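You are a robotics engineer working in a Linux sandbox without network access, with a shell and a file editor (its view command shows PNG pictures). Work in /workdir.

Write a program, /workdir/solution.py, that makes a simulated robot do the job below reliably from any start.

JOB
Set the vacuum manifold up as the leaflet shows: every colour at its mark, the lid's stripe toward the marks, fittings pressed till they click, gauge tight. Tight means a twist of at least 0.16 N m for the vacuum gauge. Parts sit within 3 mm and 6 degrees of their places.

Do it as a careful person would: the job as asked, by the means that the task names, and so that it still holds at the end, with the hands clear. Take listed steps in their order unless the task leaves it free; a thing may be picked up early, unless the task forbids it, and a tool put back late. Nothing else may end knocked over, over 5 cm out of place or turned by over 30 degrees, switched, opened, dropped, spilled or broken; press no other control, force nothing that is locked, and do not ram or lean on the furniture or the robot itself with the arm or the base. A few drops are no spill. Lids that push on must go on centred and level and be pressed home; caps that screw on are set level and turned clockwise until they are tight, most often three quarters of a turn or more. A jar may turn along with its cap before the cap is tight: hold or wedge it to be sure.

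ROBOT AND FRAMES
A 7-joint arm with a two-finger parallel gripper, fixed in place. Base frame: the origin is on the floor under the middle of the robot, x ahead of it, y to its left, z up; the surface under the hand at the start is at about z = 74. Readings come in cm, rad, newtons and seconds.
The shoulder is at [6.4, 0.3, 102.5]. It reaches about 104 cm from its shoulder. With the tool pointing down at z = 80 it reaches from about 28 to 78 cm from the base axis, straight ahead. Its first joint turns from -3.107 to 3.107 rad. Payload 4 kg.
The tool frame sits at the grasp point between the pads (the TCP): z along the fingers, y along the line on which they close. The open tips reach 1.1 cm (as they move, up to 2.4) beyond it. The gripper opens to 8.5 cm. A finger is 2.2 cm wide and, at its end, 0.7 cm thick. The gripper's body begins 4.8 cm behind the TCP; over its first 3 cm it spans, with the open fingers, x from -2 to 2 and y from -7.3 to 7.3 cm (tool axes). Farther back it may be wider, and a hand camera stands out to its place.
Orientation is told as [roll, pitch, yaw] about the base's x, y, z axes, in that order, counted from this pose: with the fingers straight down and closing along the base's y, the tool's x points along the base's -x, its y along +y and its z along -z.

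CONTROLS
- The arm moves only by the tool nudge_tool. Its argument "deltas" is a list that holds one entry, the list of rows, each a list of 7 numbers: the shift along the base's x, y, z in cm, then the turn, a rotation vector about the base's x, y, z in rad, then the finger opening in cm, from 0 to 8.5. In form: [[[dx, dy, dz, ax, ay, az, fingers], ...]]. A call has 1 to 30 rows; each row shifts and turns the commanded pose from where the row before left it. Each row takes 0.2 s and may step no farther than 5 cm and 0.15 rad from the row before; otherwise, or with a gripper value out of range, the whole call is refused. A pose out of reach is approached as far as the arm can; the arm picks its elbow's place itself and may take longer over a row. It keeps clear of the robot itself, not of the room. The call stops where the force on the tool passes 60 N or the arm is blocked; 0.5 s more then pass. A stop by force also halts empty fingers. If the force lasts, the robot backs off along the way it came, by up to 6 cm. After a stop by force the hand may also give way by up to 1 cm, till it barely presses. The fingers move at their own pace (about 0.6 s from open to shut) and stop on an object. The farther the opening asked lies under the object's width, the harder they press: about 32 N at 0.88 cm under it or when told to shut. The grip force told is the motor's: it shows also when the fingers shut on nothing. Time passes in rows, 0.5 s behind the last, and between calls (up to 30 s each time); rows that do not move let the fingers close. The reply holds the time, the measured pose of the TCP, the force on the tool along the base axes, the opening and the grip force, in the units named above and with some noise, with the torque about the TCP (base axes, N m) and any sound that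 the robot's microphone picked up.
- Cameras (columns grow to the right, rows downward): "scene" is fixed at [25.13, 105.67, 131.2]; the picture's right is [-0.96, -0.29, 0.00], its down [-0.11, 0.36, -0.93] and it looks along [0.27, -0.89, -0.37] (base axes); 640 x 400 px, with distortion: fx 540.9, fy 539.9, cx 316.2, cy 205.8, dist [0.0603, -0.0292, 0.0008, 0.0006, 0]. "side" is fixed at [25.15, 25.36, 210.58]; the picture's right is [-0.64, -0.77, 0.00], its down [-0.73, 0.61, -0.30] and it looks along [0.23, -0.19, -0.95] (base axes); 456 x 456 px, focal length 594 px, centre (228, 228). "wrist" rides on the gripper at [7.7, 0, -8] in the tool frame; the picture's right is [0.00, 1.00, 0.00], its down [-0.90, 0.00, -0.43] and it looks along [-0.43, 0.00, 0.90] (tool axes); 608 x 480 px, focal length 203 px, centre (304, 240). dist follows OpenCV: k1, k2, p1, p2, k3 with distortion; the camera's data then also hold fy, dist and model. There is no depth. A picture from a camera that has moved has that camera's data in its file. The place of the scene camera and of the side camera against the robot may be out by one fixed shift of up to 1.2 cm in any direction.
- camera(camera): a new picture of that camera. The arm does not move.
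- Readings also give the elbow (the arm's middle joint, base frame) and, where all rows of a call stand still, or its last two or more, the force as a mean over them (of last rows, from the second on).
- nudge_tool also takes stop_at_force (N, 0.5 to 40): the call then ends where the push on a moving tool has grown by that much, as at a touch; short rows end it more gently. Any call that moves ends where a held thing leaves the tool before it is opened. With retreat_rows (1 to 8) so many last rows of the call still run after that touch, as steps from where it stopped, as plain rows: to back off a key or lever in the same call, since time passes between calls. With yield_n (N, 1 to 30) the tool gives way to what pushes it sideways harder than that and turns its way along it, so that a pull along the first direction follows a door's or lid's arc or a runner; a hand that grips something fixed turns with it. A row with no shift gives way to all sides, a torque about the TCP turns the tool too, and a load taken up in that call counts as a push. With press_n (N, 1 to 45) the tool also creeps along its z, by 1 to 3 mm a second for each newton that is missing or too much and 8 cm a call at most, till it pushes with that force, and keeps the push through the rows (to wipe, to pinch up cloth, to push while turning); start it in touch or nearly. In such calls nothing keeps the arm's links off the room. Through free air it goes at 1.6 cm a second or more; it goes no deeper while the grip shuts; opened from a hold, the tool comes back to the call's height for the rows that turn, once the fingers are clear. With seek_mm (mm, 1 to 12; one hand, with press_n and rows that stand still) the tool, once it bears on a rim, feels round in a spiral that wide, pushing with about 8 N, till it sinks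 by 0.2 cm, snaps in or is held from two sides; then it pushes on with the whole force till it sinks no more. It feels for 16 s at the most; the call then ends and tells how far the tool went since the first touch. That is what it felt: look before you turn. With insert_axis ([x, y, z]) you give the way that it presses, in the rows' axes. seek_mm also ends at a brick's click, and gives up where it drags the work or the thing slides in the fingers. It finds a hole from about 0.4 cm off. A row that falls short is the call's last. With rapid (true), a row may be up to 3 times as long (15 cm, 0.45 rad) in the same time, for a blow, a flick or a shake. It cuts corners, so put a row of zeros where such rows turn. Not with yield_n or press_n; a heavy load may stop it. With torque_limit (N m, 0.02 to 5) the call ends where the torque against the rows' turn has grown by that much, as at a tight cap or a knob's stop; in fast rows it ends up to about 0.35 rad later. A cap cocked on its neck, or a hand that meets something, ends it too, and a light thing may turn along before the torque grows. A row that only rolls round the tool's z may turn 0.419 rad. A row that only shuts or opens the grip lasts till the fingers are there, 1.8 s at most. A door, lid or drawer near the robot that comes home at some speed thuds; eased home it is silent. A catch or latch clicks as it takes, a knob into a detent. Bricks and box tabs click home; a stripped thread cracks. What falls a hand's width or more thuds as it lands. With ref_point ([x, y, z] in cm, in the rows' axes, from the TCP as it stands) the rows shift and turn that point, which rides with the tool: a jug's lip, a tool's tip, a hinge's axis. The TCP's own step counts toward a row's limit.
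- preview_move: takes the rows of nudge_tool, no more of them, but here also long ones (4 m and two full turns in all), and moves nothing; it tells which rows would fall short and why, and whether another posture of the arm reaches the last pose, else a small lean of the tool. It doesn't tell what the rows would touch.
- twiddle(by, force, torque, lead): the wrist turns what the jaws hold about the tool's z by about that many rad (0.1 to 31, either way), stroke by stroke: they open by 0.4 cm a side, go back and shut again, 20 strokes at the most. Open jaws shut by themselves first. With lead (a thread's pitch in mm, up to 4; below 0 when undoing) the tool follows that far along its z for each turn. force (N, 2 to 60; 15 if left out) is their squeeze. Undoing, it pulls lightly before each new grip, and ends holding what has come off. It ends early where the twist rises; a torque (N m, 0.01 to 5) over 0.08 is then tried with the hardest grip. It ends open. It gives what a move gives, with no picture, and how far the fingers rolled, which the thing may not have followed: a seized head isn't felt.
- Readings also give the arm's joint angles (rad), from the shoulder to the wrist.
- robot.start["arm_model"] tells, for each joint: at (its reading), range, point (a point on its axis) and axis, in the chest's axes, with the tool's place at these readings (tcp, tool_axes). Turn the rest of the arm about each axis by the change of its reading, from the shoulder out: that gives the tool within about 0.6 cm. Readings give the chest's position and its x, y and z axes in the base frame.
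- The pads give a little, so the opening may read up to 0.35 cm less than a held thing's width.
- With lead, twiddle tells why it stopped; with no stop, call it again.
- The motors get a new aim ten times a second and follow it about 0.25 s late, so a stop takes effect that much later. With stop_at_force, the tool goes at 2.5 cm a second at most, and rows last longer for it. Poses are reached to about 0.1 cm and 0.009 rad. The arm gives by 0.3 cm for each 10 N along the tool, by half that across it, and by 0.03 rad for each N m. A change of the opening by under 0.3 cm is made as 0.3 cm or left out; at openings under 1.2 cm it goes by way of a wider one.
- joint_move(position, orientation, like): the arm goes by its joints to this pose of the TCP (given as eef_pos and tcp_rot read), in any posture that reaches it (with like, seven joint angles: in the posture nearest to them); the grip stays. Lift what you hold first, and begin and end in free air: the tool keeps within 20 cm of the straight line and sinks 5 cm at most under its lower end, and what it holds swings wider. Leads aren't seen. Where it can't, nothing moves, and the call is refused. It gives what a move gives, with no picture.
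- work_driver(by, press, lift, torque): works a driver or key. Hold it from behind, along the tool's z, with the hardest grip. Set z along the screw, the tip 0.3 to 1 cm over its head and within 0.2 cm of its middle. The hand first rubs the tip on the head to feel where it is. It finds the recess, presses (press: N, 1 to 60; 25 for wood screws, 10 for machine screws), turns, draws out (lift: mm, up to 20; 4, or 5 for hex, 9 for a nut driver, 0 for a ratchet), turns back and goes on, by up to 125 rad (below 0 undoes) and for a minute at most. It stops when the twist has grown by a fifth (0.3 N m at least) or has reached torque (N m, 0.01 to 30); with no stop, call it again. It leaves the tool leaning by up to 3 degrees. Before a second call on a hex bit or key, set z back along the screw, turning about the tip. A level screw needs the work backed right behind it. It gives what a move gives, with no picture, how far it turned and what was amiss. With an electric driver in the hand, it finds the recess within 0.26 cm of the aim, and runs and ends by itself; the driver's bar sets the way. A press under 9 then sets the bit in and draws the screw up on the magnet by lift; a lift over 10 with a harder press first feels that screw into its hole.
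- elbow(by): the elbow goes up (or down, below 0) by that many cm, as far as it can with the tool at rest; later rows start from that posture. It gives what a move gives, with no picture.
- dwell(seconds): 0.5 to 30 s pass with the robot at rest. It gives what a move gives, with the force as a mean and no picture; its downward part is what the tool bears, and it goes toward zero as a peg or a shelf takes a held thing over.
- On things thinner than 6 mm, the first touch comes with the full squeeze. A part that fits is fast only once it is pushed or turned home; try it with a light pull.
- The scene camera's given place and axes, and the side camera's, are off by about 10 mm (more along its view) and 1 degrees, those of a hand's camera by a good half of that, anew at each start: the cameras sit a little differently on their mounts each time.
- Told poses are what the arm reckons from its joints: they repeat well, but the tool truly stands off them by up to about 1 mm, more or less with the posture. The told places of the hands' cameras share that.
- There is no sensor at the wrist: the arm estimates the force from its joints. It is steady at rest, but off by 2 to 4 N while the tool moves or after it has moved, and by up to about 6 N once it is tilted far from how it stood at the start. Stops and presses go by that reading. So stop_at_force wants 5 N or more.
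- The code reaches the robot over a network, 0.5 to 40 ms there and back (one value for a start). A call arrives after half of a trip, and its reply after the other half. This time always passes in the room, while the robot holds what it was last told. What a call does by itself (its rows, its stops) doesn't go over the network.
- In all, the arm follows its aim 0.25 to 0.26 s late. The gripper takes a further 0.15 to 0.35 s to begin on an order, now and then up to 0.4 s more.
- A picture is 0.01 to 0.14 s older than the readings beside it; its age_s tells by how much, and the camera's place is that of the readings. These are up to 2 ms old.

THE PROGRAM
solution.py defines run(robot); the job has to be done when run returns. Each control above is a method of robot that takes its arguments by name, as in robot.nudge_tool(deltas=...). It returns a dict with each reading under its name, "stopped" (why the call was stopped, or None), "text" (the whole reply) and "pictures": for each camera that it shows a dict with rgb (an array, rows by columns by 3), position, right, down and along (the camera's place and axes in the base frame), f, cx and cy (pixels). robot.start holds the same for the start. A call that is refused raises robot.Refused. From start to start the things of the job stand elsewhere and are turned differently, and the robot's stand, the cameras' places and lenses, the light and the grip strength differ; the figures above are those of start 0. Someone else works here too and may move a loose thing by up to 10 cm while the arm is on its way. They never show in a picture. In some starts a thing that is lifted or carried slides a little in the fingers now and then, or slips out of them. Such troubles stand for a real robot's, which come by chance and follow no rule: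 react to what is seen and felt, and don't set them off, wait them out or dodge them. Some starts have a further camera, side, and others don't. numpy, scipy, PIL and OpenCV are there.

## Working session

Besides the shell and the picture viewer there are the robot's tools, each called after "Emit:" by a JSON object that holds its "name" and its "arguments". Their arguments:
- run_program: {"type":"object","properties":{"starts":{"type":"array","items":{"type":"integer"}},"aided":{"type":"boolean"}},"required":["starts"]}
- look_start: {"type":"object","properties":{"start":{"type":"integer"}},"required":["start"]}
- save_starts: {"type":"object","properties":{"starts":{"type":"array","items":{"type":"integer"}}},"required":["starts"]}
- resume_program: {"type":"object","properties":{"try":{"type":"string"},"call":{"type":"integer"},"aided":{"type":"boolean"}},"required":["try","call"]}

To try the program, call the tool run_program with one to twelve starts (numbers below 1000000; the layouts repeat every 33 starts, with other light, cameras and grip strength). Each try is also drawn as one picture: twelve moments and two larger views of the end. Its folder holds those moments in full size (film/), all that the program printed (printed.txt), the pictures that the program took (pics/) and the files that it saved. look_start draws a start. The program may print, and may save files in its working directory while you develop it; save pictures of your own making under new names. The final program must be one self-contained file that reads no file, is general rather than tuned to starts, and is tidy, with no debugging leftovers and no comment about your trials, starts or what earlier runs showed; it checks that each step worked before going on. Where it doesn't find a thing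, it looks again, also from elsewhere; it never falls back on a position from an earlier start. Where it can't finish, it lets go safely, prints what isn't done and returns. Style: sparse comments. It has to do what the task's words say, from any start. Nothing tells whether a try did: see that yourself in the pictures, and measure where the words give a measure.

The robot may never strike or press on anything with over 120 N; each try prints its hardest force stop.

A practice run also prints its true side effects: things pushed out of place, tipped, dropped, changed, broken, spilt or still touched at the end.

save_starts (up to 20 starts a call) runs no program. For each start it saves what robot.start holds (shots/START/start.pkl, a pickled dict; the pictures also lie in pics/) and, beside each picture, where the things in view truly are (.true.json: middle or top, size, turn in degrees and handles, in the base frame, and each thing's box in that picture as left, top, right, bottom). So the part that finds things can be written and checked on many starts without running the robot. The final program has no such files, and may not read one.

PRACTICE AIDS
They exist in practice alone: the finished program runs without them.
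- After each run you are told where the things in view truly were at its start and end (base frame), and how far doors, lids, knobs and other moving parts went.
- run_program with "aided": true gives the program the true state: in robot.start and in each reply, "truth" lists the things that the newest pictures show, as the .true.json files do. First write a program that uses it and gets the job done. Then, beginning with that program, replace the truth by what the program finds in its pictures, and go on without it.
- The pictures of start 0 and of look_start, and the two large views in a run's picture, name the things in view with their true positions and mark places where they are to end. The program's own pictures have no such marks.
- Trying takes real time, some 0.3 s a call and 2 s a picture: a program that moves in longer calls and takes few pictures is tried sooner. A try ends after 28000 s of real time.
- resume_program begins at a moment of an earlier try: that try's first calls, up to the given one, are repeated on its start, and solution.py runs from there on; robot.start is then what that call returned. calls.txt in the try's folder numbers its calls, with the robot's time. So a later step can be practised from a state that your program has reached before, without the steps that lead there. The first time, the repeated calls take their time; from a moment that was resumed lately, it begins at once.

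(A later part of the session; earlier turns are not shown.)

```bash
cd /workdir; cat src/a_head.py src/b_const.py src/d_models.py
```

```text
"""Sets up the vacuum manifold: gauge, rack, tubes, lid, stopcocks and plug, filter columns."""
import re
from collections import Counter
from contextlib import suppress
from copy import copy
from functools import lru_cache, reduce
from itertools import combinations, islice, product

import cv2
import numpy as np
from scipy.optimize import least_squares
from scipy.spatial import ConvexHull
from scipy.spatial.transform import Rotation

PI = np.pi
X, Y, Z = np.eye(3)
DOWN = np.diag([-1.0, 1.0, -1.0])
deg = np.radians


def unit(v):
    v = np.asarray(v, float)
    return v / np.linalg.norm(v)


def turn(w):
    return cv2.Rodrigues(np.asarray(w, float))[0]


def rotvec(R):
    return Rotation.from_matrix(R).as_rotvec()


def wrap(a):
    return (a + PI) % (2 * PI) - PI


def heading(v):
    return np.arctan2(v[1], v[0])


def level(angle):
    return np.array([np.cos(angle), np.sin(angle), 0.0])


def between(a, b):
    return np.arccos(np.clip(unit(a) @ unit(b), -1, 1))


def align(a, b):
    """The shortest rotation that takes direction a to direction b."""
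    c = np.cross(a, b)
    n = np.linalg.norm(c)
    return turn(c / n * between(a, b)) if n > 1e-9 else np.eye(3)


class Pose:
    def __init__(self, p=(0, 0, 0), R=np.eye(3)):
        self.p, self.R = np.array(p, float), np.array(R, float)

    def __call__(self, points):
        return np.asarray(points, float) @ self.R.T + self.p

    def __mul__(self, other):
        return Pose(self(other.p), self.R @ other.R)

    def __add__(self, shift):
        return Pose(self.p + shift, self.R)

    def inv(self):
        return Pose(-self.p @ self.R, self.R.T)

    def moved(self, twist):
        """Shifted by twist[:3] and turned about its origin by twist[3:], both in the outer axes."""
        return Pose(self.p + twist[:3], turn(twist[3:]) @ self.R)

    def twist_to(self, other):
        return np.r_[other.p - self.p, rotvec(other.R @ self.R.T)]

    @property
    def yaw(self):
        return heading(self.R[:, 0])


def flat(p, yaw=0.0):
    return Pose(p, turn(Z * yaw))


# ---------------------------------------------------------------- the hand (tool frame, cm)

TABLE = 74.0
GIVE = 0.2  # floors count as this much lower, so that a finger may come nearer to them than to other things


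def ring(radius, z, x=0.0, y=0.0, n=20):
    a = np.arange(n) * 2 * PI / n
    radius *= 1 + (PI / n) ** 2 / 3
    return np.c_[x + radius * np.cos(a), y + radius * np.sin(a), np.full(n, z)]


def corners(lo, hi):
    return np.unique([[x, y, z] for x in (lo[0], hi[0]) for y in (lo[1], hi[1]) for z in (lo[2], hi[2])], axis=0)


def lattice(*axes):
    return np.stack(np.meshgrid(*axes, indexing="ij"), -1)


def finger_tip(opening):
    return np.sqrt(5.749 ** 2 - (opening / 2 - 0.57) ** 2) - 3.3


def finger_solids(opening):
    """Convex pieces that cover the fingers and the palm."""
    w, tip = opening / 2, finger_tip(opening)
    half = [corners((-1.1, w, tip - 3.75), (1.1, w + 0.7, tip)),
            corners((-0.75, w + 0.7, tip - 3.75), (0.75, w + 1.33, tip - 0.55)),
            np.r_[corners((-1.4, w + 0.2, tip - 4.9), (1.4, w + 1.6, tip - 3.6)), corners((-1.4, w + 2.0, tip - 5.7), (1.4, w + 3.1, tip - 4.5))],
            np.r_[corners((-1.95, w + 0.1, tip - 5.0), (1.95, w + 1.4, tip - 3.85)), corners((-1.95, 0.7, -8.3), (1.95, 1.9, -7.2))],
            np.r_[corners((-1.2, w + 1.9, tip - 5.7), (1.2, w + 3.2, tip - 4.5)), corners((-1.2, 3.0, -9.0), (1.2, w / 2 + 5.2, -7.0))]]
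    palm = np.r_[corners((-1.9, -1.9, -4.8), (1.9, 1.9, -4.8)), corners((-3.2, -4.0, -9), (3.2, 4.0, -7.8))]
    return half + [solid * (1, -1, 1) for solid in half] + [palm]


WRIST_SOLIDS = [np.r_[ring(4.0, -8.5, n=12), ring(4.6, -15, n=12), ring(4.6, -35, n=12)],
                corners((6.0, -2.2, -11.5), (10.2, 2.2, -7.0)), corners((3, -1.5, -13), (9, 1.5, -10)),
                corners((3, -4.8, -17.5), (8.3, 4.8, -13.7)), corners((-5.7, -2, -14.2), (-3, 2, -10.8))]


def skin(solid, spacing):
    """Points spread over the surface of a convex solid."""
    points = []
    for a, b, c in solid[ConvexHull(solid).simplices]:
        n = int(max(np.linalg.norm(b - a), np.linalg.norm(c - a), np.linalg.norm(c - b)) / spacing * 2) + 1
        i, j = np.nonzero(np.add.outer(np.arange(n + 1), np.arange(n + 1)) <= n)
        points.append(a + np.outer(i / n, b - a) + np.outer(j / n, c - a))
    points = np.concatenate([solid] + points)
    return np.r_[solid, points[np.unique(np.round(points / spacing), axis=0, return_index=True)[1]]]


@lru_cache(None)
def hand_points(opening):
    """Points on the finger ends, and points on the rest of the hand."""
    solids = finger_solids(opening)
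    ends = [solids[k] for k in (0, 1, 5, 6)]
    rest = [solids[k] for k in (2, 3, 4, 7, 8, 9, 10)] + WRIST_SOLIDS
    return np.concatenate([skin(s, 0.4) for s in ends]), np.concatenate([skin(s, 1.0 if s[:, 2].min() > -12 else 1.8) for s in rest])


class Box:
    def __init__(self, pose, lo, hi):
        self.pose, self.half = pose * Pose(np.add(lo, hi) / 2), np.abs(np.subtract(hi, lo)) / 2
        reach = np.abs(self.pose.R) @ self.half
        self.lo, self.hi = self.pose.p - reach, self.pose.p + reach

    def outside(self, local):
        return np.abs(local) - self.half

    def distance(self, points):
        d = self.outside((points - self.pose.p) @ self.pose.R)
        return np.sqrt(np.maximum(d, 0) ** 2 @ np.ones(d.shape[-1])) + np.minimum(reduce(np.maximum, d.T).T, 0)

    def hides(self, points, eye):
        o = (eye - self.pose.p) @ self.pose.R
        d = (points - eye) @ self.pose.R + 1e-9
        a, b = (-self.half - o) / d, (self.half - o) / d
        near, far = reduce(np.maximum, np.minimum(a, b).T).T, reduce(np.minimum, np.maximum(a, b).T).T
        return (near < far) & (near < 0.985) & (far > 0)


class Rod(Box):
    def __init__(self, pose, z0, z1, radius):
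        super().__init__(pose, (-radius, -radius, z0), (radius, radius, z1))

    def outside(self, local):
        return np.stack([np.hypot(local[..., 0], local[..., 1]), np.abs(local[..., 2])], -1) - self.half[1:]


class Obstacles:
    def __init__(self, solids, floor=TABLE - GIVE):
        self.solids, self.floor = solids, floor
        self.lo, self.hi = (np.reshape([getattr(s, end) for s in solids], (-1, 3)) for end in ("lo", "hi"))

    def gap(self, points, cap=1.5):
        """How far the points keep from the table and the solids, up to the cap."""
        gap = min(cap, points[:, 2].min() - self.floor)
        for k in np.nonzero(((self.lo < points.max(0) + cap) & (self.hi > points.min(0) - cap)).all(1))[0]:
            near = points[points[:, 2] < self.hi[k, 2] + cap]
            near = near[((near > self.lo[k] - cap) & (near < self.hi[k] + cap)).all(1)]
            if len(near):
                gap = min(gap, self.solids[k].distance(near).min())
        return gap

    def hand_gap(self, pose, opening, cap=1.5):
        ends, rest = hand_points(round(opening, 1))
        return min(self.gap(pose(ends), cap), self.gap(pose(rest), cap + 0.25) - 0.25)


# ---------------------------------------------------------------- the things (cm; round parts: origin at the tip, z to the top)

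ORDER = ["red", "yellow", "green", "dark", "blue", "purple"]
COLOURS = [c for c in ORDER if c != "dark"]
PLACES = (np.arange(6) - 2.5) * 3.3
MARK_Y, MARK_Z, RIM_Z, GAUGE_PORT = -4.5, 0.82, 10.2, np.array([16.0, 0.0, 7.1])
LIP, LID_TOP, PORT_TOP, LUER = 0.6, 1.87, 2.67, 0.78
TANK_FLOOR, RACK_TOP, TAB_TOP, TRAY_TOP = 1.35, 2.6, 7.88, 1.05
FACET = PI / 8  # a stopcock's head has sixteen sides
SIGHT_ANGLES = np.linspace(0, PI, 37)


def patch(x, y, z, half_x, half_y, kind, **more):
    return Shape(corners((x - half_x, y - half_y, z), (x + half_x, y + half_y, z)), kind, normal=Z, **more)


def hole(radius, x, y, z, on):
    return Shape(ring(radius, z, x, y), "darker", normal=Z, on=on)


def grid(x0, x1, y0, y1):
    return np.array([(x, y) for x in np.arange(x0, x1 + 0.01, 0.5) for y in np.arange(y0, y1 + 0.01, 0.5)])


def border(x0, x1, y0, y1):
    return np.r_[grid(x0, x0, y0, y1), grid(x1, x1, y0, y1), grid(x0, x1, y0, y0), grid(x0, x1, y1, y1)]


def samples(colour, *drums, ends=()):
    """Points on and beside drums (kind, z0, z1, radius), x toward the eye, with the surface that is wanted (+) or not wanted (-) there.
    Each has a weight for every angle between the axis and the eye."""
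    rows = [(kind, sign, point, face) for kind, sign, radius, z, face in ends for point in ring(radius, z, n=6)]
    for kind, z0, z1, r in drums:
        for z in np.linspace(z0 + 0.2, z1 - 0.2, 3 if r > 0.3 else 1):
            own = 1.0 if kind == colour else 0.6
            for side in (-1, 1) if kind != "any" else ():
                rows += [(kind, own, (0.8 * r, side * 0.6 * r, z), 0), (kind, -own * 0.7, (0, side * (r + 0.3), z), 0)]
            rows += [(colour, -1.0, (r, 0, z), 0)] * (kind != colour)
    rows += [(colour, -1.0, (0, 0, z), 0) for z in (drums[0][1] - 0.5, drums[-1][2] + 0.5)]
    kinds, signs, points, faces = (np.array(column) for column in zip(*rows))
    sin, cos = np.sin(SIGHT_ANGLES), np.cos(SIGHT_ANGLES)
    weights = np.c_[np.hypot(sin, 0.1), ramp(cos, 0.1, 0.5), ramp(-cos, 0.1, 0.5)][:, faces] * np.abs(signs)
    x, y, z = np.moveaxis(points + np.arange(0.15, 8, 0.1)[:, None, None, None] * np.c_[sin, 0 * sin, cos][:, None], -1, 0)
    for _, z0, z1, r in drums:
        weights *= ~((z > z0) & (z < z1) & (np.hypot(x, y) < 0.97 * r)).any(0)
    return [(kind, signs[kinds == kind] > 0, points[kinds == kind], weights[:, kinds == kind]) for kind in np.unique(kinds)]


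MARKS = [patch(x, MARK_Y, MARK_Z, 1.04, 0.74, c) for x, c in zip(PLACES, ORDER)]
BAR_HOLES = (np.arange(5) - 2) * 4.2
BARS = [(0.0, 1.2, 2.27), (8.0, 1.55, 4.45), (16.0, 1.55, 3.95)]
HOLDERS = [(-8.5, 6.0, 1.27, 2.25, 0.27), (-8.2, -3.0, 2.06, 2.46, 0.5)]


class Grip:
    """A way to take a thing: the tool's pose in the thing's frame, the width between the pads, how deep they reach, and a cost."""

    def __init__(self, end, along, closing, width, contact, cost, rough=False, by_rim=False):
        self.pose = Pose(end - finger_tip(width) * along, np.c_[np.cross(closing, along), closing, along])
        self.width, self.contact, self.cost, self.rough, self.by_rim = width, contact, cost, rough, by_rim


def round_grips(thing, lows, high, frame=Pose()):
    """Grips whose pads touch a round thing's sides from the height `low` upward."""
    up = (thing.pose * frame).R[2]
    standing = abs(up[2]) > 0.9
    rolls = [(a, 0) for a in range(0, 360, 15)] if standing else [(np.degrees(heading(up)) + a, abs(a) / 30) for a in (0, -15, 15, -30, 30)]
    grips = []
    for (roll, roll_cost), slant, (rank, low) in product(rolls, deg([0.01, 8, 16, 25, 35, 45, 53, 60, 68, 78, 89]), enumerate(lows)):
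        out, sin, cos = level(deg(roll)), np.sin(slant), np.cos(slant)
        along, across = -cos * Z - sin * out, sin * Z - cos * out
        if along @ up > -0.35:
            continue
        best = max(0.8, (1.1 + min(high - low, 1.5) / 2 * sin) * cos)
        for depth in [best] + [d for d in (thing.radius - 0.13, thing.radius - 0.26) if d < best and not standing]:
            corner = low + min(depth * sin / cos, (2.2 - depth * cos) / sin)
            touch = min(corner + depth * cos / sin, high) - low
            cost = roll_cost + 0.15 * rank + 2 * max(0, 0.5 - depth) + max(0, 1 - touch) + slant + 0.5 * max(0, 0.6 + along @ up)
            for side in (1, -1) if touch > 0.72 else ():
                end = corner * Z - depth * out - 1.1 * across
                closing = frame.R @ np.cross(along, across) * side
                grips.append(Grip(frame(end), frame.R @ along, closing, thing.width, touch if standing else depth, cost + 0.5 * sin * (side < 0)))
    ledges = thing.ledges()

    def clear(grip):
        x, y, z = grip.pose.inv()(ledges).T
        return not np.any((abs(x) < 1.12) & (abs(y) > grip.width / 2 + 0.05) & (z < finger_tip(grip.width) + 0.02))

    return [grip for grip in grips if clear(grip)]


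def rough_grips(thing):
    """Grips from above that straddle a lying thing in any direction; it may turn as the fingers shut."""
    body, grips, bearing = thing.body, [], heading(thing.pose.R[:, 2])
    core = thing.pose(np.outer(np.linspace(0, thing.length, 21), Z))
    long = thing.length > 2 * thing.radius + 3
    anchors = core[[10, 6, 14, 17]] if long else [thing.pose(Z * (thing.length / 2 + 0.25))]
    for spin, (rank, anchor), aside in product(deg(np.arange(0, 360, 7.5)), enumerate(anchors), (0, -0.45, 0.45, -0.85, 0.85)):
        point = anchor + aside * level(bearing + spin)
        for frame in (Pose(point, R) for R in leanings(point, bearing + spin)):
            (x, y, _), (core_x, _, core_z) = frame.inv()(body).T, frame.inv()(core).T
            within = abs(core_x) < 1.0
            if not within.any() or long and not (within.all() or abs(np.sin(spin)) < 0.45 and aside == 0) or rank and within.all():
                continue
            lo, hi = y[abs(x) < 1.25].min(), y[abs(x) < 1.25].max()
            lowest = body[:, 2].min() + 0.1 + np.abs(frame.R[2, :2]) @ (1.1, (hi - lo) / 2 + 0.9)
            for depth in (thing.radius - 0.13, 0.35):
                end = frame((0, (lo + hi) / 2, core_z[within].max() + min(depth, 0.8)))
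                end[2] = max(end[2], lowest)
                if frame.inv()(end)[2] < core_z[within].max():
                    continue
                cost = 2.5 + abs(np.sin(2 * spin)) + abs(aside) + 2 * between(frame.R[:, 2], -Z) + 0.2 * rank + 2 * max(0, 0.5 - depth)
                grips.append(Grip(thing.pose.inv()(end), *(frame.R.T @ thing.pose.R)[[2, 1]], hi - lo, 0.8, cost, rough=True))
    return grips


def flat_grips(normal, width, top, points, own=()):
    """Grips on two flat faces, with the pads' ends a little below the points."""
    grips = []
    for point, lean, side in product(points, deg(np.arange(-63, 64, 7)), (1, -1)):
        along = turn(normal * lean) @ -Z
        end = np.array(point) + along * (1.1 - 1.1 * abs(np.sin(lean))) / np.cos(lean)
        grips.append(Grip(end, along, normal * side, width, top - point[2] + 1.1, abs(lean) + 0.15 * abs(point[0]) + 0.2 * (point[2] - points[0][2])))
    return [grip for grip in grips if not own or Obstacles(own, -99).hand_gap(grip.pose, width + 1) > 0.3]


class Thing:
    """Something on the table: its picture model, its solid body, and how it can rest."""

    length, radius, pivot, keys = 0.0, 0.0, (0, 0, 0), ()
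    colour, spin, least, sure, pitches, facing = None, 1e-4, 0.33, 0.2, (90, 0, -20, 20), 180
    slope = 0.0  # of the axis, when it lies on a level floor

    def __init__(self, name):
        self.name, self.pose, self.merit, self.seat, self.done = name, None, 0.0, None, False
        self.last = None  # where it was before it went missing

    def rides_on(self, other):
        return self is other or self.done and self.seat.parent.rides_on(other)

    def stays(self, pose):
        return bool(self.pose) and np.linalg.norm(pose(self.pivot) - self.centre) < 1

    def plumb(self, pose):
        """The nearest pose in which the thing stands upright."""
        return Pose(pose(self.pivot), align(pose.R[:, 2], Z) @ pose.R) * Pose(-np.array(self.pivot))

    def laid(self, pose, floor):
        """The nearest pose in which a round thing lies on a level floor."""
        axis = unit(level(heading(pose.R[:, 2])) + self.slope * Z)
        middle = np.r_[pose(self.pivot)[:2], floor + self.radius + 3 * self.slope]
        return Pose(middle, align(pose.R[:, 2], axis) @ pose.R) * Pose(-np.array(self.pivot))

    def solids(self, pose):
        return [Rod(pose, 0, 0.8, 0.2), Rod(pose, 0.8, self.length, self.radius)]

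    def opaque(self, pose):
        return self.solids(pose)

    @lru_cache(None)
    def hull(self):
        return np.concatenate([skin(shape.points, 1.0) for shape in self.model if shape.normal is None])

    def ledges(self):
        """Points that stand out from the grip zone and must stay out from between the pads."""
        return np.zeros((0, 3))

    def grips(self):
        """Ways to take a round thing across its axis, with the hand toward its top."""
        return round_grips(self, self.lows, self.high)

    def top_grips(self):
        return [grip for grip in self.grips() if grip.pose.R[2, 2] < -0.999]

    def spare_grips(self):
        """Further ways to take it, good enough to lay it elsewhere."""
        lows = [self.length - self.high + 0.2] + list(np.arange(self.length - self.high + 1, self.length - 2.5, 1.2))
        over = Pose((0, 0, self.length), DOWN)
        rough = rough_grips(self) if abs(self.pose.R[2, 2]) < 0.8 else []
        return round_grips(self, lows, self.length - 0.9, over) + self.grips() + [grip for grip in rough if grip.width < OPEN - 0.3]

    @property
    def body(self):
        return self.pose(self.hull())

    @property
    def centre(self):
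        return self.pose(self.pivot)

    @property
    def upright(self):
        return self.pose.R[2, 2] > 0.93


class Stopcock(Thing):
    length, radius, pivot, spin = 3.2, 0.61, (0, 0, 1.55), 0.3
    width, lows, high = 1.15, (2.32,), 3.2
    least, sure, pitches = 0.45, 0.35, (90, -90, 0, -30, 30, 62)
    slots = [(BARS[0][0], y, 1.5) for y in BAR_HOLES]
    head = [Shape(ring(0.575, 3.18), "lighter", normal=Z), hole(0.23, 0, 0, 3.18, on=0)]

    def __init__(self, colour):
        super().__init__(colour + " stopcock")
        self.colour, self.keys = colour, [(colour, self.pivot)]
        self.model = [drum("pale", 0, 0.8, 0.2), drum(colour, 0.8, 2.25, 0.6), drum("pale", 2.25, 3.18, 0.575),
                      Shape(corners((0.5, -0.12, 0.87), (1.19, 0.12, 2.27)), colour), hole(0.23, 0, 0, 3.18, on=2)]
        self.samples = samples(colour, ("pale", 0.2, 0.8, 0.2), (colour, 0.8, 2.25, 0.6), ("pale", 2.25, 3.2, 0.57),
                               ends=[("pale", 0.25, 0.42, 3.2, 1), ("pale", -0.15, 0.03, 3.2, 1)])

    def solids(self, pose):
        return super().solids(pose) + [Box(pose, (0, -0.1, 0.9), (1.2, 0.1, 2.25))]

    def ledges(self):
        return lattice([0.8, 1.17], [0], [0.95, 1.4, 1.85, 2.25]).reshape(-1, 3)


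class Column(Thing):
    length, radius, pivot, least = 7.0, 0.76, (0, 0, 4.5), 0.42
    slope, pitches = 0.037, (90, 72, 0, -20, 20)
    width, lows, high = 1.5, (3.4, 4.2, 2.6, 4.9, 1.8), 6.8
    slots = [(BARS[1][0], y, 1.4) for y in BAR_HOLES]

    def __init__(self, colour):
        super().__init__(colour + " column")
        self.colour, self.keys = colour, [(colour, (0, 0, 5.6))]
        tip = Shape(np.r_[ring(0.09, 0.02), ring(0.18, 0.18), ring(0.19, 0.8)], "pale")
        self.model = [tip, drum("pale", 0.8, 1.24, 0.32, 0.73), drum("pale", 1.24, 4.46, 0.74), drum(colour, 4.46, 6.6, 0.755), drum(colour, 6.8, 7.0, 0.95),
                      Shape(ring(0.77, 7.0), "lighter", normal=Z, on=4)]
        self.samples = samples(colour, ("pale", 0.2, 0.8, 0.2), ("pale", 1.2, 3.2, 0.74), ("any", 3.2, 4.4, 0.74), (colour, 4.5, 6.9, 0.75),
                               ends=[(colour, 0.5, 0.8, 7.0, 1)])

    def solids(self, pose):
        return super().solids(pose) + [Rod(pose, 6.75, 7.0, 0.95)]

    def ledges(self):
        return ring(0.95, 6.8)

    def top_grips(self):
        ways = [(turn(level(a) * lean) @ -Z, level(a), abs(lean)) for lean in deg([0, 10, -10, 20, -20]) for a in deg(np.arange(0, 360, 15))]
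        return [Grip(6.9 * Z + 1.5 * along, along, closing, 1.9, 1.5, 6 * lean, by_rim=True) for along, closing, lean in ways]

    def grips(self):
        return self.top_grips() if self.upright else super().grips()


class Tube(Thing):
    length, radius, pivot, least = 7.6, 0.78, (0, 0, 5.5), 0.28
    width, lows, high = 1.56, (5.7, 6.45, 4.7), 7.6
    slots = [(BARS[2][0], y, 1.4) for y in BAR_HOLES]

    def __init__(self, colour):
        super().__init__(colour + " tube")
        self.colour, self.keys = colour, [(colour, (0, 0, 6.2))]
        self.model = [drum("any", 0.3, 5.08, 0.77, weight=0.3), drum(colour, 5.08, 7.37, 0.78), drum("any", 7.37, 7.6, 0.77, weight=0.5)]
        self.samples = samples(colour, ("any", 2.5, 4.7, 0.77), (colour, 5.08, 7.37, 0.78))

    def solids(self, pose):
        return [Rod(pose, 0, self.length, self.radius)]


class Plug(Thing):
    length, radius, pivot, colour, least = 2.4, 0.6, (0, 0, 1.6), "dark", 0.45
    width, lows, high = 1.2, (1.35, 1.6), 2.4
    slots = [(*HOLDERS[0][:2], 1.45)]
    keys, pitches, samples = [("dark", pivot)], Stopcock.pitches, samples("dark", ("dark", 0.2, 0.8, 0.2), ("dark", 0.8, 2.4, 0.6))
    model = [drum("dark", 0, 0.8, 0.2), drum("dark", 0.8, 2.4, 0.6)]


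class Gauge(Thing):
    length, radius, pivot, least = 3.9, 2.05, (0, 0, 2.85), 0.42
    width, lows, high = 4.15, (2.0, 2.6), 3.9
    slots = [(*HOLDERS[1][:2], 1.3)]
    keys, pitches = [("pale", (0, 0, 3.9)), ("brass", (0, 0, 0.9)), ("dark", pivot)], (90, -90, -65, -40, 0, 42)
    model = [drum("dark", 1.8, 3.9, 2.02), Shape(ring(1.84, 3.9), "lighter", normal=Z, on=0), drum("brass", 0, 1.8, 0.39, 0.5, weight=0.7)]
    samples = samples("dark", ("dark", 1.8, 3.9, 2.02), ends=[("pale", 2, 1.3, 3.9, 1), ("pale", -1.5, 2.2, 3.8, 1), ("dark", 1, 1.5, 1.8, 2), ("brass", 1, 0.2, 0.3, 2)])

    def solids(self, pose):
        return [Rod(pose, 0, 1.8, 0.45), Rod(pose, 1.8, self.length, self.radius)]


class Rack(Thing):
    pivot, spin, least = (0, 0, 1.5), 0.2, 0.25
    model = [Shape(corners((-10.48, -2.22, 0), (10.48, 2.22, RACK_TOP)), "dark", weight=0.5),
             Shape(corners((-0.27, -1.16, RACK_TOP), (0.27, 1.16, TAB_TOP)), "darker", on=0, weight=0.5)] + [hole(0.87, x, 0, RACK_TOP, on=0) for x in PLACES]
    probes = [("dark", 3.3, 0.5, grid(-10, 10, -1.5, 1.5)), ("dark", 3.3, 0.7, np.c_[PLACES, np.zeros(6)]), ("dark", 3.3, -1, border(-12.5, 12.5, -4.5, 4.5)),
              ("pale", 3.3, -1, grid(-10, 10, -1.5, 1.5)), ("table", 3.3, -1, grid(-10, 10, -1.5, 1.5))]
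    floor = 0.7

    def solids(self, pose):
        return [Box(pose, (-10.52, -2.25, 0), (10.52, 2.25, RACK_TOP)), Box(pose, (-0.3, -1.16, 0), (0.3, 1.16, TAB_TOP))]

    def grips(self):
        return flat_grips(X, 0.65, TAB_TOP, [(0, 0, TAB_TOP - depth) for depth in (1.5, 0.55)])

    def spare_grips(self):
        return self.grips() + flat_grips(Y, 4.5, RACK_TOP, [(x, 0, 1.55) for x in (-8, -5.5, -3, 3, 5.5, 8)], self.solids(Pose())[1:])


class Lid(Thing):
    pivot, spin, least, sure = (0, 0, LID_TOP), 0.1, 0.5, 0.33
    model = [patch(0, 0, LID_TOP, 11.1, 2.88, "pale"), patch(0, -2.195, LID_TOP, 9.88, 0.275, "orange", on=0)] + [hole(0.22, x, 0, PORT_TOP, on=0) for x in PLACES]
    probes = [("orange", 2.9, 2, grid(-9.5, 9.5, -2.2, -2.2)), ("pale", 2.9, 1, grid(-10.5, 10.5, -1, 2)), ("pale", 2.9, -1, border(-12.5, 12.5, -4.5, 4.5))]
    floor = TRAY_TOP

    def hull(self):
        return skin(corners((-11.2, -2.9, 0), (11.2, 2.9, PORT_TOP)), 1.0)

    def solids(self, pose):
        return [Box(pose, (-11.2, -2.9, 0), (11.2, 2.9, LID_TOP))] + [Rod(pose * Pose((x, 0, 0)), 0, PORT_TOP, 0.6) for x in PLACES]

    def dressed(self, riders):
        """The picture model of the stripe, the open ports and the parts that sit on the lid."""
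        poses = {t: self.pose.inv() * t.pose for t in riders}
        model = [Shape(s.points, s.kind, Z) for s in self.model[1:] if all(np.hypot(*(s.centre - pose.p)[:2]) > 1 for pose in poses.values())]
        for thing, pose in poses.items():
            model += [Shape(pose(s.points), s.kind, s.normal, None if s.on is None else s.on + len(model) - 1, 0.4) for s in thing.model[1:]]
        return model

    def grips(self):
        return flat_grips(Y, 5.8, LID_TOP, [(x, 0, 1.85) for x in (0, -2.5, 2.5, -5, 5)])

    spare_grips = grips


class PartsTray(Thing):
    model = [Shape(corners((-4.95, -11.5, 0), (20, 11.5, 1.0)), "darker")] + [patch(x, 0, z, w, 10.56, "lighter", on=0) for x, w, z in BARS]
    model += [hole(r, x, y, z, on=0) for (x, w, z), r in zip(BARS, (0.23, 0.8)) for y in BAR_HOLES]
    probes = [("pale", z, 0.7, grid(x - 1, x + 1, -10, 10)) for x, w, z in BARS]
    probes += [("grey", 1, 0.4, grid(x - 1, x + 1, -10, 10)) for x in (-3, 4, 12)] + [("table", 0.5, 1, border(-6.5, 21.5, -13, 13))]
    floor = 0.0

    def solids(self, pose):
        return [Box(pose, (-5, -11.5, 0), (20, 11.5, TRAY_TOP - GIVE))] + self.opaque(pose)

    def opaque(self, pose):
        return [Box(pose, (x - w, -10.6, 0), (x + w, 10.6, z)) for x, w, z in BARS]


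class LidTray(Thing):
    model = [Shape(corners((-13.52, -12.52, 0), (13.52, 12.52, 1.0)), "darker")]
    model += [s for x, y, w, z, r in HOLDERS for s in (patch(x, y, z, w, w, "lighter", on=0), hole(r, x, y, z, on=0))]
    probes = [("grey", 1, 1, border(-12.5, 12.5, -11.5, 11.5)), ("table", 0.5, 1, border(-15, 15, -14, 14)),
              ("table", 0.5, -3, grid(-13, 13, -12, 12))]
    probes += [("pale", z, 0.2, grid(x - w + 0.3, x + w - 0.3, y - w + 0.3, y + w - 0.3)) for x, y, w, z, r in HOLDERS]
    floor = 0.0

    def solids(self, pose):
        return [Box(pose, (-13.55, -12.55, 0), (13.55, 12.55, TRAY_TOP - GIVE))] + self.opaque(pose)

    def opaque(self, pose):
        return [Box(pose, (x - w, y - w, 0), (x + w, y + w, z)) for x, y, w, z, r in HOLDERS]


class Leaflet(Thing):
    model, floor, facing = None, 0.0, 45
    probes = [("pale", 0.5, 1, grid(0.5, 8, -20, 20)), ("table", 0, 1, grid(-3, -0.5, -22, 22)), ("table", 0, -1, grid(0.5, 8, -20, 20)),
              ("table", 0, 0.3, np.r_[grid(0, 1.5, -25, -22), grid(0, 1.5, 22, 25)])]

    def solids(self, pose):
        return [Box(pose * Pose(R=turn(Y * deg(22))), (-0.5, -23, -1), (14, 23, 32))]


class Tank(Thing):
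    model = [patch(3.185, -0.325, 0.8, 15.385, 5.385, "lighter", weight=0.2), patch(16.0, 0, 5.9, 1.95, 1.95, "dark"), hole(0.44, *GAUGE_PORT, on=1)]
    model += [Shape(mark.points, mark.kind, Z, on=0) for mark in MARKS]
    plate = (-12.5, -5.9, 0), (18.6, 5.2, MARK_Z)

    def solids(self, pose):
        walls = [Box(pose, (-11.2, s * 2.4, 0), (11.2, s * 2.9, RIM_Z)) for s in (-1, 1)]
        walls += [Box(pose, (s * 10.7, -2.9, 0), (s * 11.2, 2.9, RIM_Z)) for s in (-1, 1)]
        return walls + self.opaque(pose) + [Box(pose, (11.2, -2, 0), (18, 5, 5.9)), Box(pose, *self.plate)]

    def opaque(self, pose):
        return [Box(pose, (14, -2, 0), (18, 2, 5.9)), Box(pose, (15.1, -0.9, 0), (16.9, 0.9, 7.1))]

    def flats(self, kind):
        """The mark of a colour, or else the whole base plate."""
        return [Box(self.pose, mark.points.min(0), mark.points.max(0)) for mark in MARKS if mark.kind == kind] or [Box(self.pose, *self.plate)]
```

```bash
cd /workdir; cat src/e_arm.py; cat dev/z_dbg.py dev/z_run.py; cat lg.sh sm.sh
```

```text
# ---------------------------------------------------------------- the arm

SHOULDER = np.array([6.0, 0.0, 102.49])
UPPER, FORE, HAND = 42.08, 31.44, 30.95
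Q_HIGH = np.array([3.054, 2.199, 3.054, 2.53, 3.054, 2.042, 3.054])
Q_LOW = np.array([-3.054, -2.199, -3.054, 0.035, -3.054, -2.042, -3.054])
OPEN, REACH = 8.5, 88.0


def axis_turns(angles, i, j):
    M = np.tile(np.eye(3), (len(angles), 1, 1))
    M[:, i, i], M[:, j, j], M[:, j, i], M[:, i, j] = np.cos(angles), np.cos(angles), np.sin(angles), -np.sin(angles)
    return M


def wrist(pose):
    return pose.p - HAND * pose.R[:, 2] - SHOULDER


def postures(pose, swivel=np.linspace(-0.9, 0.9, 19)):
    """Joint angles that reach a tool pose, for each elbow swivel and both wrist branches."""
    d = np.linalg.norm(wrist(pose))
    if not 25 < d < UPPER + FORE - 0.6:
        return np.zeros((0, 7)), np.zeros(0)
    u = wrist(pose) / d
    along = (UPPER ** 2 - FORE ** 2 + d * d) / (2 * d)
    up = unit(Z - u[2] * u)
    elbow = along * u + np.sqrt(UPPER ** 2 - along ** 2) * (np.outer(np.cos(swivel), up) + np.outer(np.sin(swivel), np.cross(u, up)))
    q1, q2 = np.arctan2(elbow[:, 1], elbow[:, 0]), np.arccos(elbow[:, 2] / UPPER)
    A = axis_turns(q1, 0, 1) @ axis_turns(q2, 2, 0)
    fore = np.einsum("nji,nj->ni", A, (d * u - elbow) / FORE)
    q3, q4 = np.arctan2(-fore[:, 1], fore[:, 0]), np.arccos(np.clip(fore[:, 2], -1, 1))
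    M = (A @ axis_turns(-q3, 0, 1) @ axis_turns(q4, 2, 0)).transpose(0, 2, 1) @ (pose.R * [-1, -1, 1])
    q5, q6, q7 = -np.arctan2(M[:, 1, 2], M[:, 0, 2]), np.arccos(np.clip(M[:, 2, 2], -1, 1)), -np.arctan2(M[:, 2, 1], -M[:, 2, 0])
    return np.r_[np.c_[q1, q2, q3, q4, q5, q6, q7], np.c_[q1, q2, q3, q4, wrap(q5 + PI), -q6, wrap(q7 + PI)]], np.r_[swivel, swivel]


def room(q):
    return np.minimum(q - Q_LOW, Q_HIGH - q).min(-1)


def forward(q):
    """The tool's pose and the Jacobian at these joint angles."""
    R, p, axes, points = np.eye(3), SHOULDER, [], []
    for axis, length, angle in zip((Z, Y, -Z, Y, -Z, Y, -Z), (0, 0, UPPER, 0, FORE, 0, HAND), q):
        axes.append(R @ axis), points.append(p)
        R = R @ turn(axis * angle)
        p = p + length * R[:, 2]
    return Pose(p, R * [-1, -1, 1]), np.r_[np.cross(axes, p - np.array(points)).T / 30, np.transpose(axes)]


def sample(poses, step=2.5, swing=0.13):
    out = []
    for a, b in zip(poses, poses[1:]):
        twist = a.twist_to(b)
        n = int(max(np.linalg.norm(twist[:3]) / step, np.linalg.norm(twist[3:]) / swing)) + 1
        out += [a.moved(twist * (k + 1) / n) for k in range(n)]
    return out


def track(q, poses):
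    """The joint angles that the arm ends with after following the poses, or None if it cannot follow them."""
    least = min(0.06, room(q) - 0.02)
    for goal in sample([forward(q)[0], *poses]) + [poses[-1]]:
        pose, J = forward(q)
        step = J.T @ np.linalg.solve(J @ J.T + 1e-6 * np.eye(6), pose.twist_to(goal) / (30, 30, 30, 1, 1, 1))
        q = q + step
        if room(q) < least or q[3] < 0.2 or np.abs(step).max() > 0.45:
            return None
    return q


def aimed(spin=0.0, lean=0.0, toward=0.0):
    """Fingers down with the camera toward the heading `spin`, then leant so that they point toward the heading `toward`."""
    return turn(level(toward - PI / 2) * lean) @ turn(Z * (spin + PI)) @ DOWN


class Arm:
    """The robot's moves. `pose` is the measured pose of the tool and `aim` the commanded one."""

    def __init__(self, robot):
        self.robot, self.grip, self.clicked = robot, OPEN, False
        self.read(robot.start)

    def read(self, reply, aim=None):
        self.reply, self.stopped = reply, reply["stopped"]
        self.pose = Pose(reply["eef_pos"], Rotation.from_euler("xyz", reply["tcp_rot"]).as_matrix() @ DOWN)
        self.q, self.opening, self.force = np.array(reply["joint angles"]), reply["opening"], np.array(reply["force"])
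        for sound in re.findall("snap|click|pop", str(reply.get("heard"))):
            self.clicked = sound != "pop"
        log("  HEARD", reply["heard"]) if "heard" in reply else 0  #DBG
        self.aim = self.pose if aim is None or self.stopped else aim
        return not self.stopped

    def send(self, poses, **options):
        for i in range(0, len(poses), 30):
            part = poses[i:i + 30]
            rows = [[*map(float, a.twist_to(b)), self.grip] for a, b in zip([self.aim] + part, part)]
            if not self.read(self.robot.nudge_tool(deltas=[rows], **options), None if "press_n" in options else part[-1]):
                return False
        return True

    def move(self, *poses, step=4.0, swing=0.14, grip=None, **options):
        if grip is not None:
            self.grip = float(np.clip(grip, 0, OPEN))
        rows = []
        for before, a, b in zip((self.aim, self.aim) + poses, (self.aim,) + poses, poses):
            corner = (a.p - before.p) @ (b.p - a.p) < 0.9 * np.linalg.norm(a.p - before.p) * np.linalg.norm(b.p - a.p)
            rows += rows[-1:] * int(corner) + sample([a, b], step, swing)
        return self.send(rows, **options)

    def stay(self, rows=1, grip=None, **options):
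        if grip is not None:
            self.grip = float(np.clip(grip, 0, OPEN))
        return self.send([self.aim] * rows, **options)

    def exact(self, goal):
        """The pose to command so that the measured one becomes the goal."""
        return goal.moved(self.pose.twist_to(self.aim))

    def jump(self, pose, q):
        angles = Rotation.from_matrix(pose.R @ DOWN).as_euler("xyz")
        try:
            return self.read(self.robot.joint_move(position=pose.p.tolist(), orientation=angles.tolist(), like=q.tolist()), pose)
        except self.robot.Refused:
            return False


def reachable(pose):
    q = postures(pose, np.array([-0.5, 0, 0.5]))[0]
    return len(q) > 0 and room(q).max() > 0.12


def drawn_in(pose):
    """The pose, shifted toward the base as far as it takes to be well in reach."""
    x, y, z = wrist(pose)
    return pose + np.array([x, y, 0]) * min(0, np.sqrt(max(71.5 ** 2 - z * z, 0)) / np.hypot(x, y) - 1)


def leanings(point, spin):
    """Turns of a hand whose fingers come down at a point: upright or leant away from the base, at least as far as it takes to be in reach."""
    outward, excess = heading(point - SHOULDER), np.linalg.norm(wrist(Pose(point + 2 * Z, DOWN))) - 71.6
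    if excess < 0:
        return [aimed(spin, lean, outward) for lean in deg([0, 7, 14])]
    return [aimed(spin, excess / HAND / np.cos(a) + more, outward + a) for a, more in deg([(0, 0), (-25, 0), (25, 0), (-50, 0), (50, 0), (0, 7)])]


def eased(pose):
    """The pose, leant away from the base by up to four degrees if it takes that to be in reach."""
    for lean in deg(np.arange(0, 4.1, 0.5)):
        leant = pose * Pose(1.7 * Z, turn(level(heading(pose.p - SHOULDER) - PI / 2) @ pose.R * lean)) * Pose(-1.7 * Z)
        if np.linalg.norm(wrist(leant)) < 71.9 and np.linalg.norm(wrist(leant + 3.5 * Z)) < 72.6:
            break
    return leant


def routes(start, goal, gap):
    """Ways from one pose to another along which gap(pose) stays safe, the shortest first."""
    tight = [(end.p, gap(end) - 0.1) for end in (start, goal)]

    def safe(pose):
        return gap(pose) > min([1.2] + [least + 0.25 * max(0, np.linalg.norm((pose.p - p)[:2]) - 1) for p, least in tight])

    w = rotvec(goal.R @ start.R.T)
    turns = [[start.R, goal.R]]
    if np.linalg.norm(w) > 0.5:
        spin = 2 * np.arctan2(w[2] * np.tan(np.linalg.norm(w) / 2), np.linalg.norm(w))
        lean = rotvec(turn(-Z * spin) @ goal.R @ start.R.T)
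        for whole in (spin, spin - 2 * PI * np.sign(spin)):
            turns.append([turn(Z * whole * t) @ turn(lean * t) @ start.R for t in np.linspace(0, 1, 7)])
        upright = [align(end.R[:, 2], -Z) @ end.R for end in (start, goal)]
        spin = rotvec(upright[1] @ upright[0].T)[2]
        for whole in (spin, spin - 2 * PI * np.sign(spin)):
            turns.append([start.R] + [turn(Z * whole * t) @ upright[0] for t in np.linspace(0, 1, 4)] + [goal.R])
    for rotations in turns:
        ways = []
        for rise in (None, 0, 3, 6, 10, 15):
            ends = [start.p, goal.p] if rise is None else [np.r_[e.p[:2], max(start.p[2], goal.p[2]) + rise] for e in (start, goal)]
            way = [Pose(ends[0] + (ends[1] - ends[0]) * k / (len(rotations) - 1), R) for k, R in enumerate(rotations)]
            ways.append([drawn_in(pose) for pose in way if min(np.abs(end.twist_to(pose)).max() for end in (start, goal)) > 1e-6] + [goal])
        yield (way for way in ways if all(map(safe, sample([start, *way], 2.0))))


def plans(q, start, goal, gap, then=()):
    """Clear ways that the arm can follow, each with the joint angles at its end and after the poses `then`."""
    ends = []
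    for ways in routes(start, goal, gap):
        for way in islice(ways, 1):
            end = track(q, way)
            if end is not None and then:
                end = track(end, list(then))
            if end is not None and all(np.abs(end - other).max() > 0.5 for other in ends):
                ends.append(end)
                yield way, end


import pickle, time, os, traceback
np.set_printoptions(precision=2, suppress=True, linewidth=250)
_T0 = time.time(); _S = dict(calls=0, clock=0, views=[])
def log(*a):
    with open("log.txt", "a") as f: print("%4d %5.0f" % (_S["calls"], _S["clock"]), *[np.array(x).round(2) if isinstance(x, tuple) else x for x in a], file=f)
class Spy:
    def __init__(s, robot): s.r = robot; s.start = robot.start; s.Refused = robot.Refused
    def __getattr__(s, name):
        def call(**kw):
            _S["calls"] += 1; r = getattr(s.r, name)(**kw); _S["clock"] = r.get("clock", _S["clock"])
            if name == "camera": _S["truth"] = r.get("truth")
            with open("replies.txt", "a") as f: print(_S["calls"], name, {k: v for k, v in kw.items() if k != "deltas"}, len(kw.get("deltas", [[]])[0]), r["text"].replace("\n", " | "), file=f)
            return r
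        return call
def state(job):
    P = lambda p: None if p is None else (p.p, p.R)
    g = job.scene.ground
    return dict(calls=_S["calls"], truth=_S.get("truth"), mount=P(job.lens.mount), table=job.lens.table, things={t.name: (P(t.pose), t.merit, t.done) for t in job.scene.things},
                held=job.held and job.held.name, hold=P(job.hold), opening=job.arm.opening, q=job.arm.q, aim=P(job.arm.aim), rounds=job.rounds,
                offset=np.median(job.lens.offsets, 0))
def restore(job, d, ground=None):
    P = lambda p: None if p is None else Pose(*p)
    job.lens.mount, job.lens.table, job.rounds = P(d["mount"]), d["table"], d["rounds"]
    for t in job.scene.things:
        p, t.merit, t.done = d["things"][t.name]; t.pose = P(p)
    if ground: job.scene.ground = Ground.__new__(Ground); job.scene.ground.__dict__ = ground
    job.arm.aim = P(d["aim"]); job.arm.grip = min(d["opening"], 8.5)
_look = Hand.look
def look(self):
    v = _look(self); _S["views"].append(state(self)); pickle.dump(_S["views"], open("views.pkl", "wb")); log("  look", len(_S["views"]) - 1); return v
Hand.look = look
def mark(job, name):
    if not job.lens.offsets: return
    pickle.dump((state(job), job.scene.ground.__dict__), open("state_%d.pkl" % _S["calls"], "wb")); log("MARK", name, "real %.0f" % (time.time() - _T0))
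def begin(robot, resume=None):
    job = Job(Spy(robot))
    if resume:
        d, g = pickle.load(open(resume, "rb")); restore(job, d, g); _S["calls"] = d["calls"]
    return job

KNOWN={'clock','eef_pos','tcp_rot','force','torque','opening','gripper_force','joint angles','elbow',"joints allow a turn about the tool's z of",'chest position','chest axes','text','pictures','mean force','truth'}
def run(robot):
    job = begin(robot, RESUME)
    try:
        if not RESUME:
            job.begin(); mark(job, "survey")
            log("missing", [t.name for t in job.scene.things if not t.pose])
        for k, things in enumerate(job.scene.steps):
            if str(k + 1) in str(UPTO) and not job.work(things):
                for t in things:
                    if not t.done: mark(job, t.name + " False")
                if k in (1, 3): break
        job.end(); mark(job, "end")
    except Exception:
        log(traceback.format_exc()); print(traceback.format_exc()[-150:])
#!/bin/bash
# lg.sh RUN [from] [n]
grep -v "  look" /workdir/runs/$1/log.txt | tail -n +${2:-1} | head -${3:-60} | cut -c1-${4:-200}
#!/bin/bash
# sm.sh RUNPREFIX : one line per start
for d in $(ls -d /workdir/runs/$1* | sort -V); do echo "$(basename $d): $(grep -h 'MARK\|SETBACK\|missing \[.*\]$\|HEARD\|Error' $d/log.txt | grep -v searched | cut -c12- | sed -E 's/MARK (.*) True real [0-9]+/+\1/; s/MARK (.*) False real [0-9]+/FAIL(\1)/; s/MARK survey real/S/; s/  SETBACK /!/; s/; the commanded.*//; s/stopped in row [0-9]+: //; s/  HEARD /~/; s/(red|yellow|green|blue|purple) (t|s|c)(ube|topcock|olumn)/\1\U\2/g; s/ellow|reen|lue|urple//g' | uniq -c | sed -E 's/^ *1 //; s/^ *([0-9]+) /\1x/' | tr '\n' ' ') [$(grep MARK $d/log.txt | tail -1 | awk '{print $NF}')s]"; done
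```

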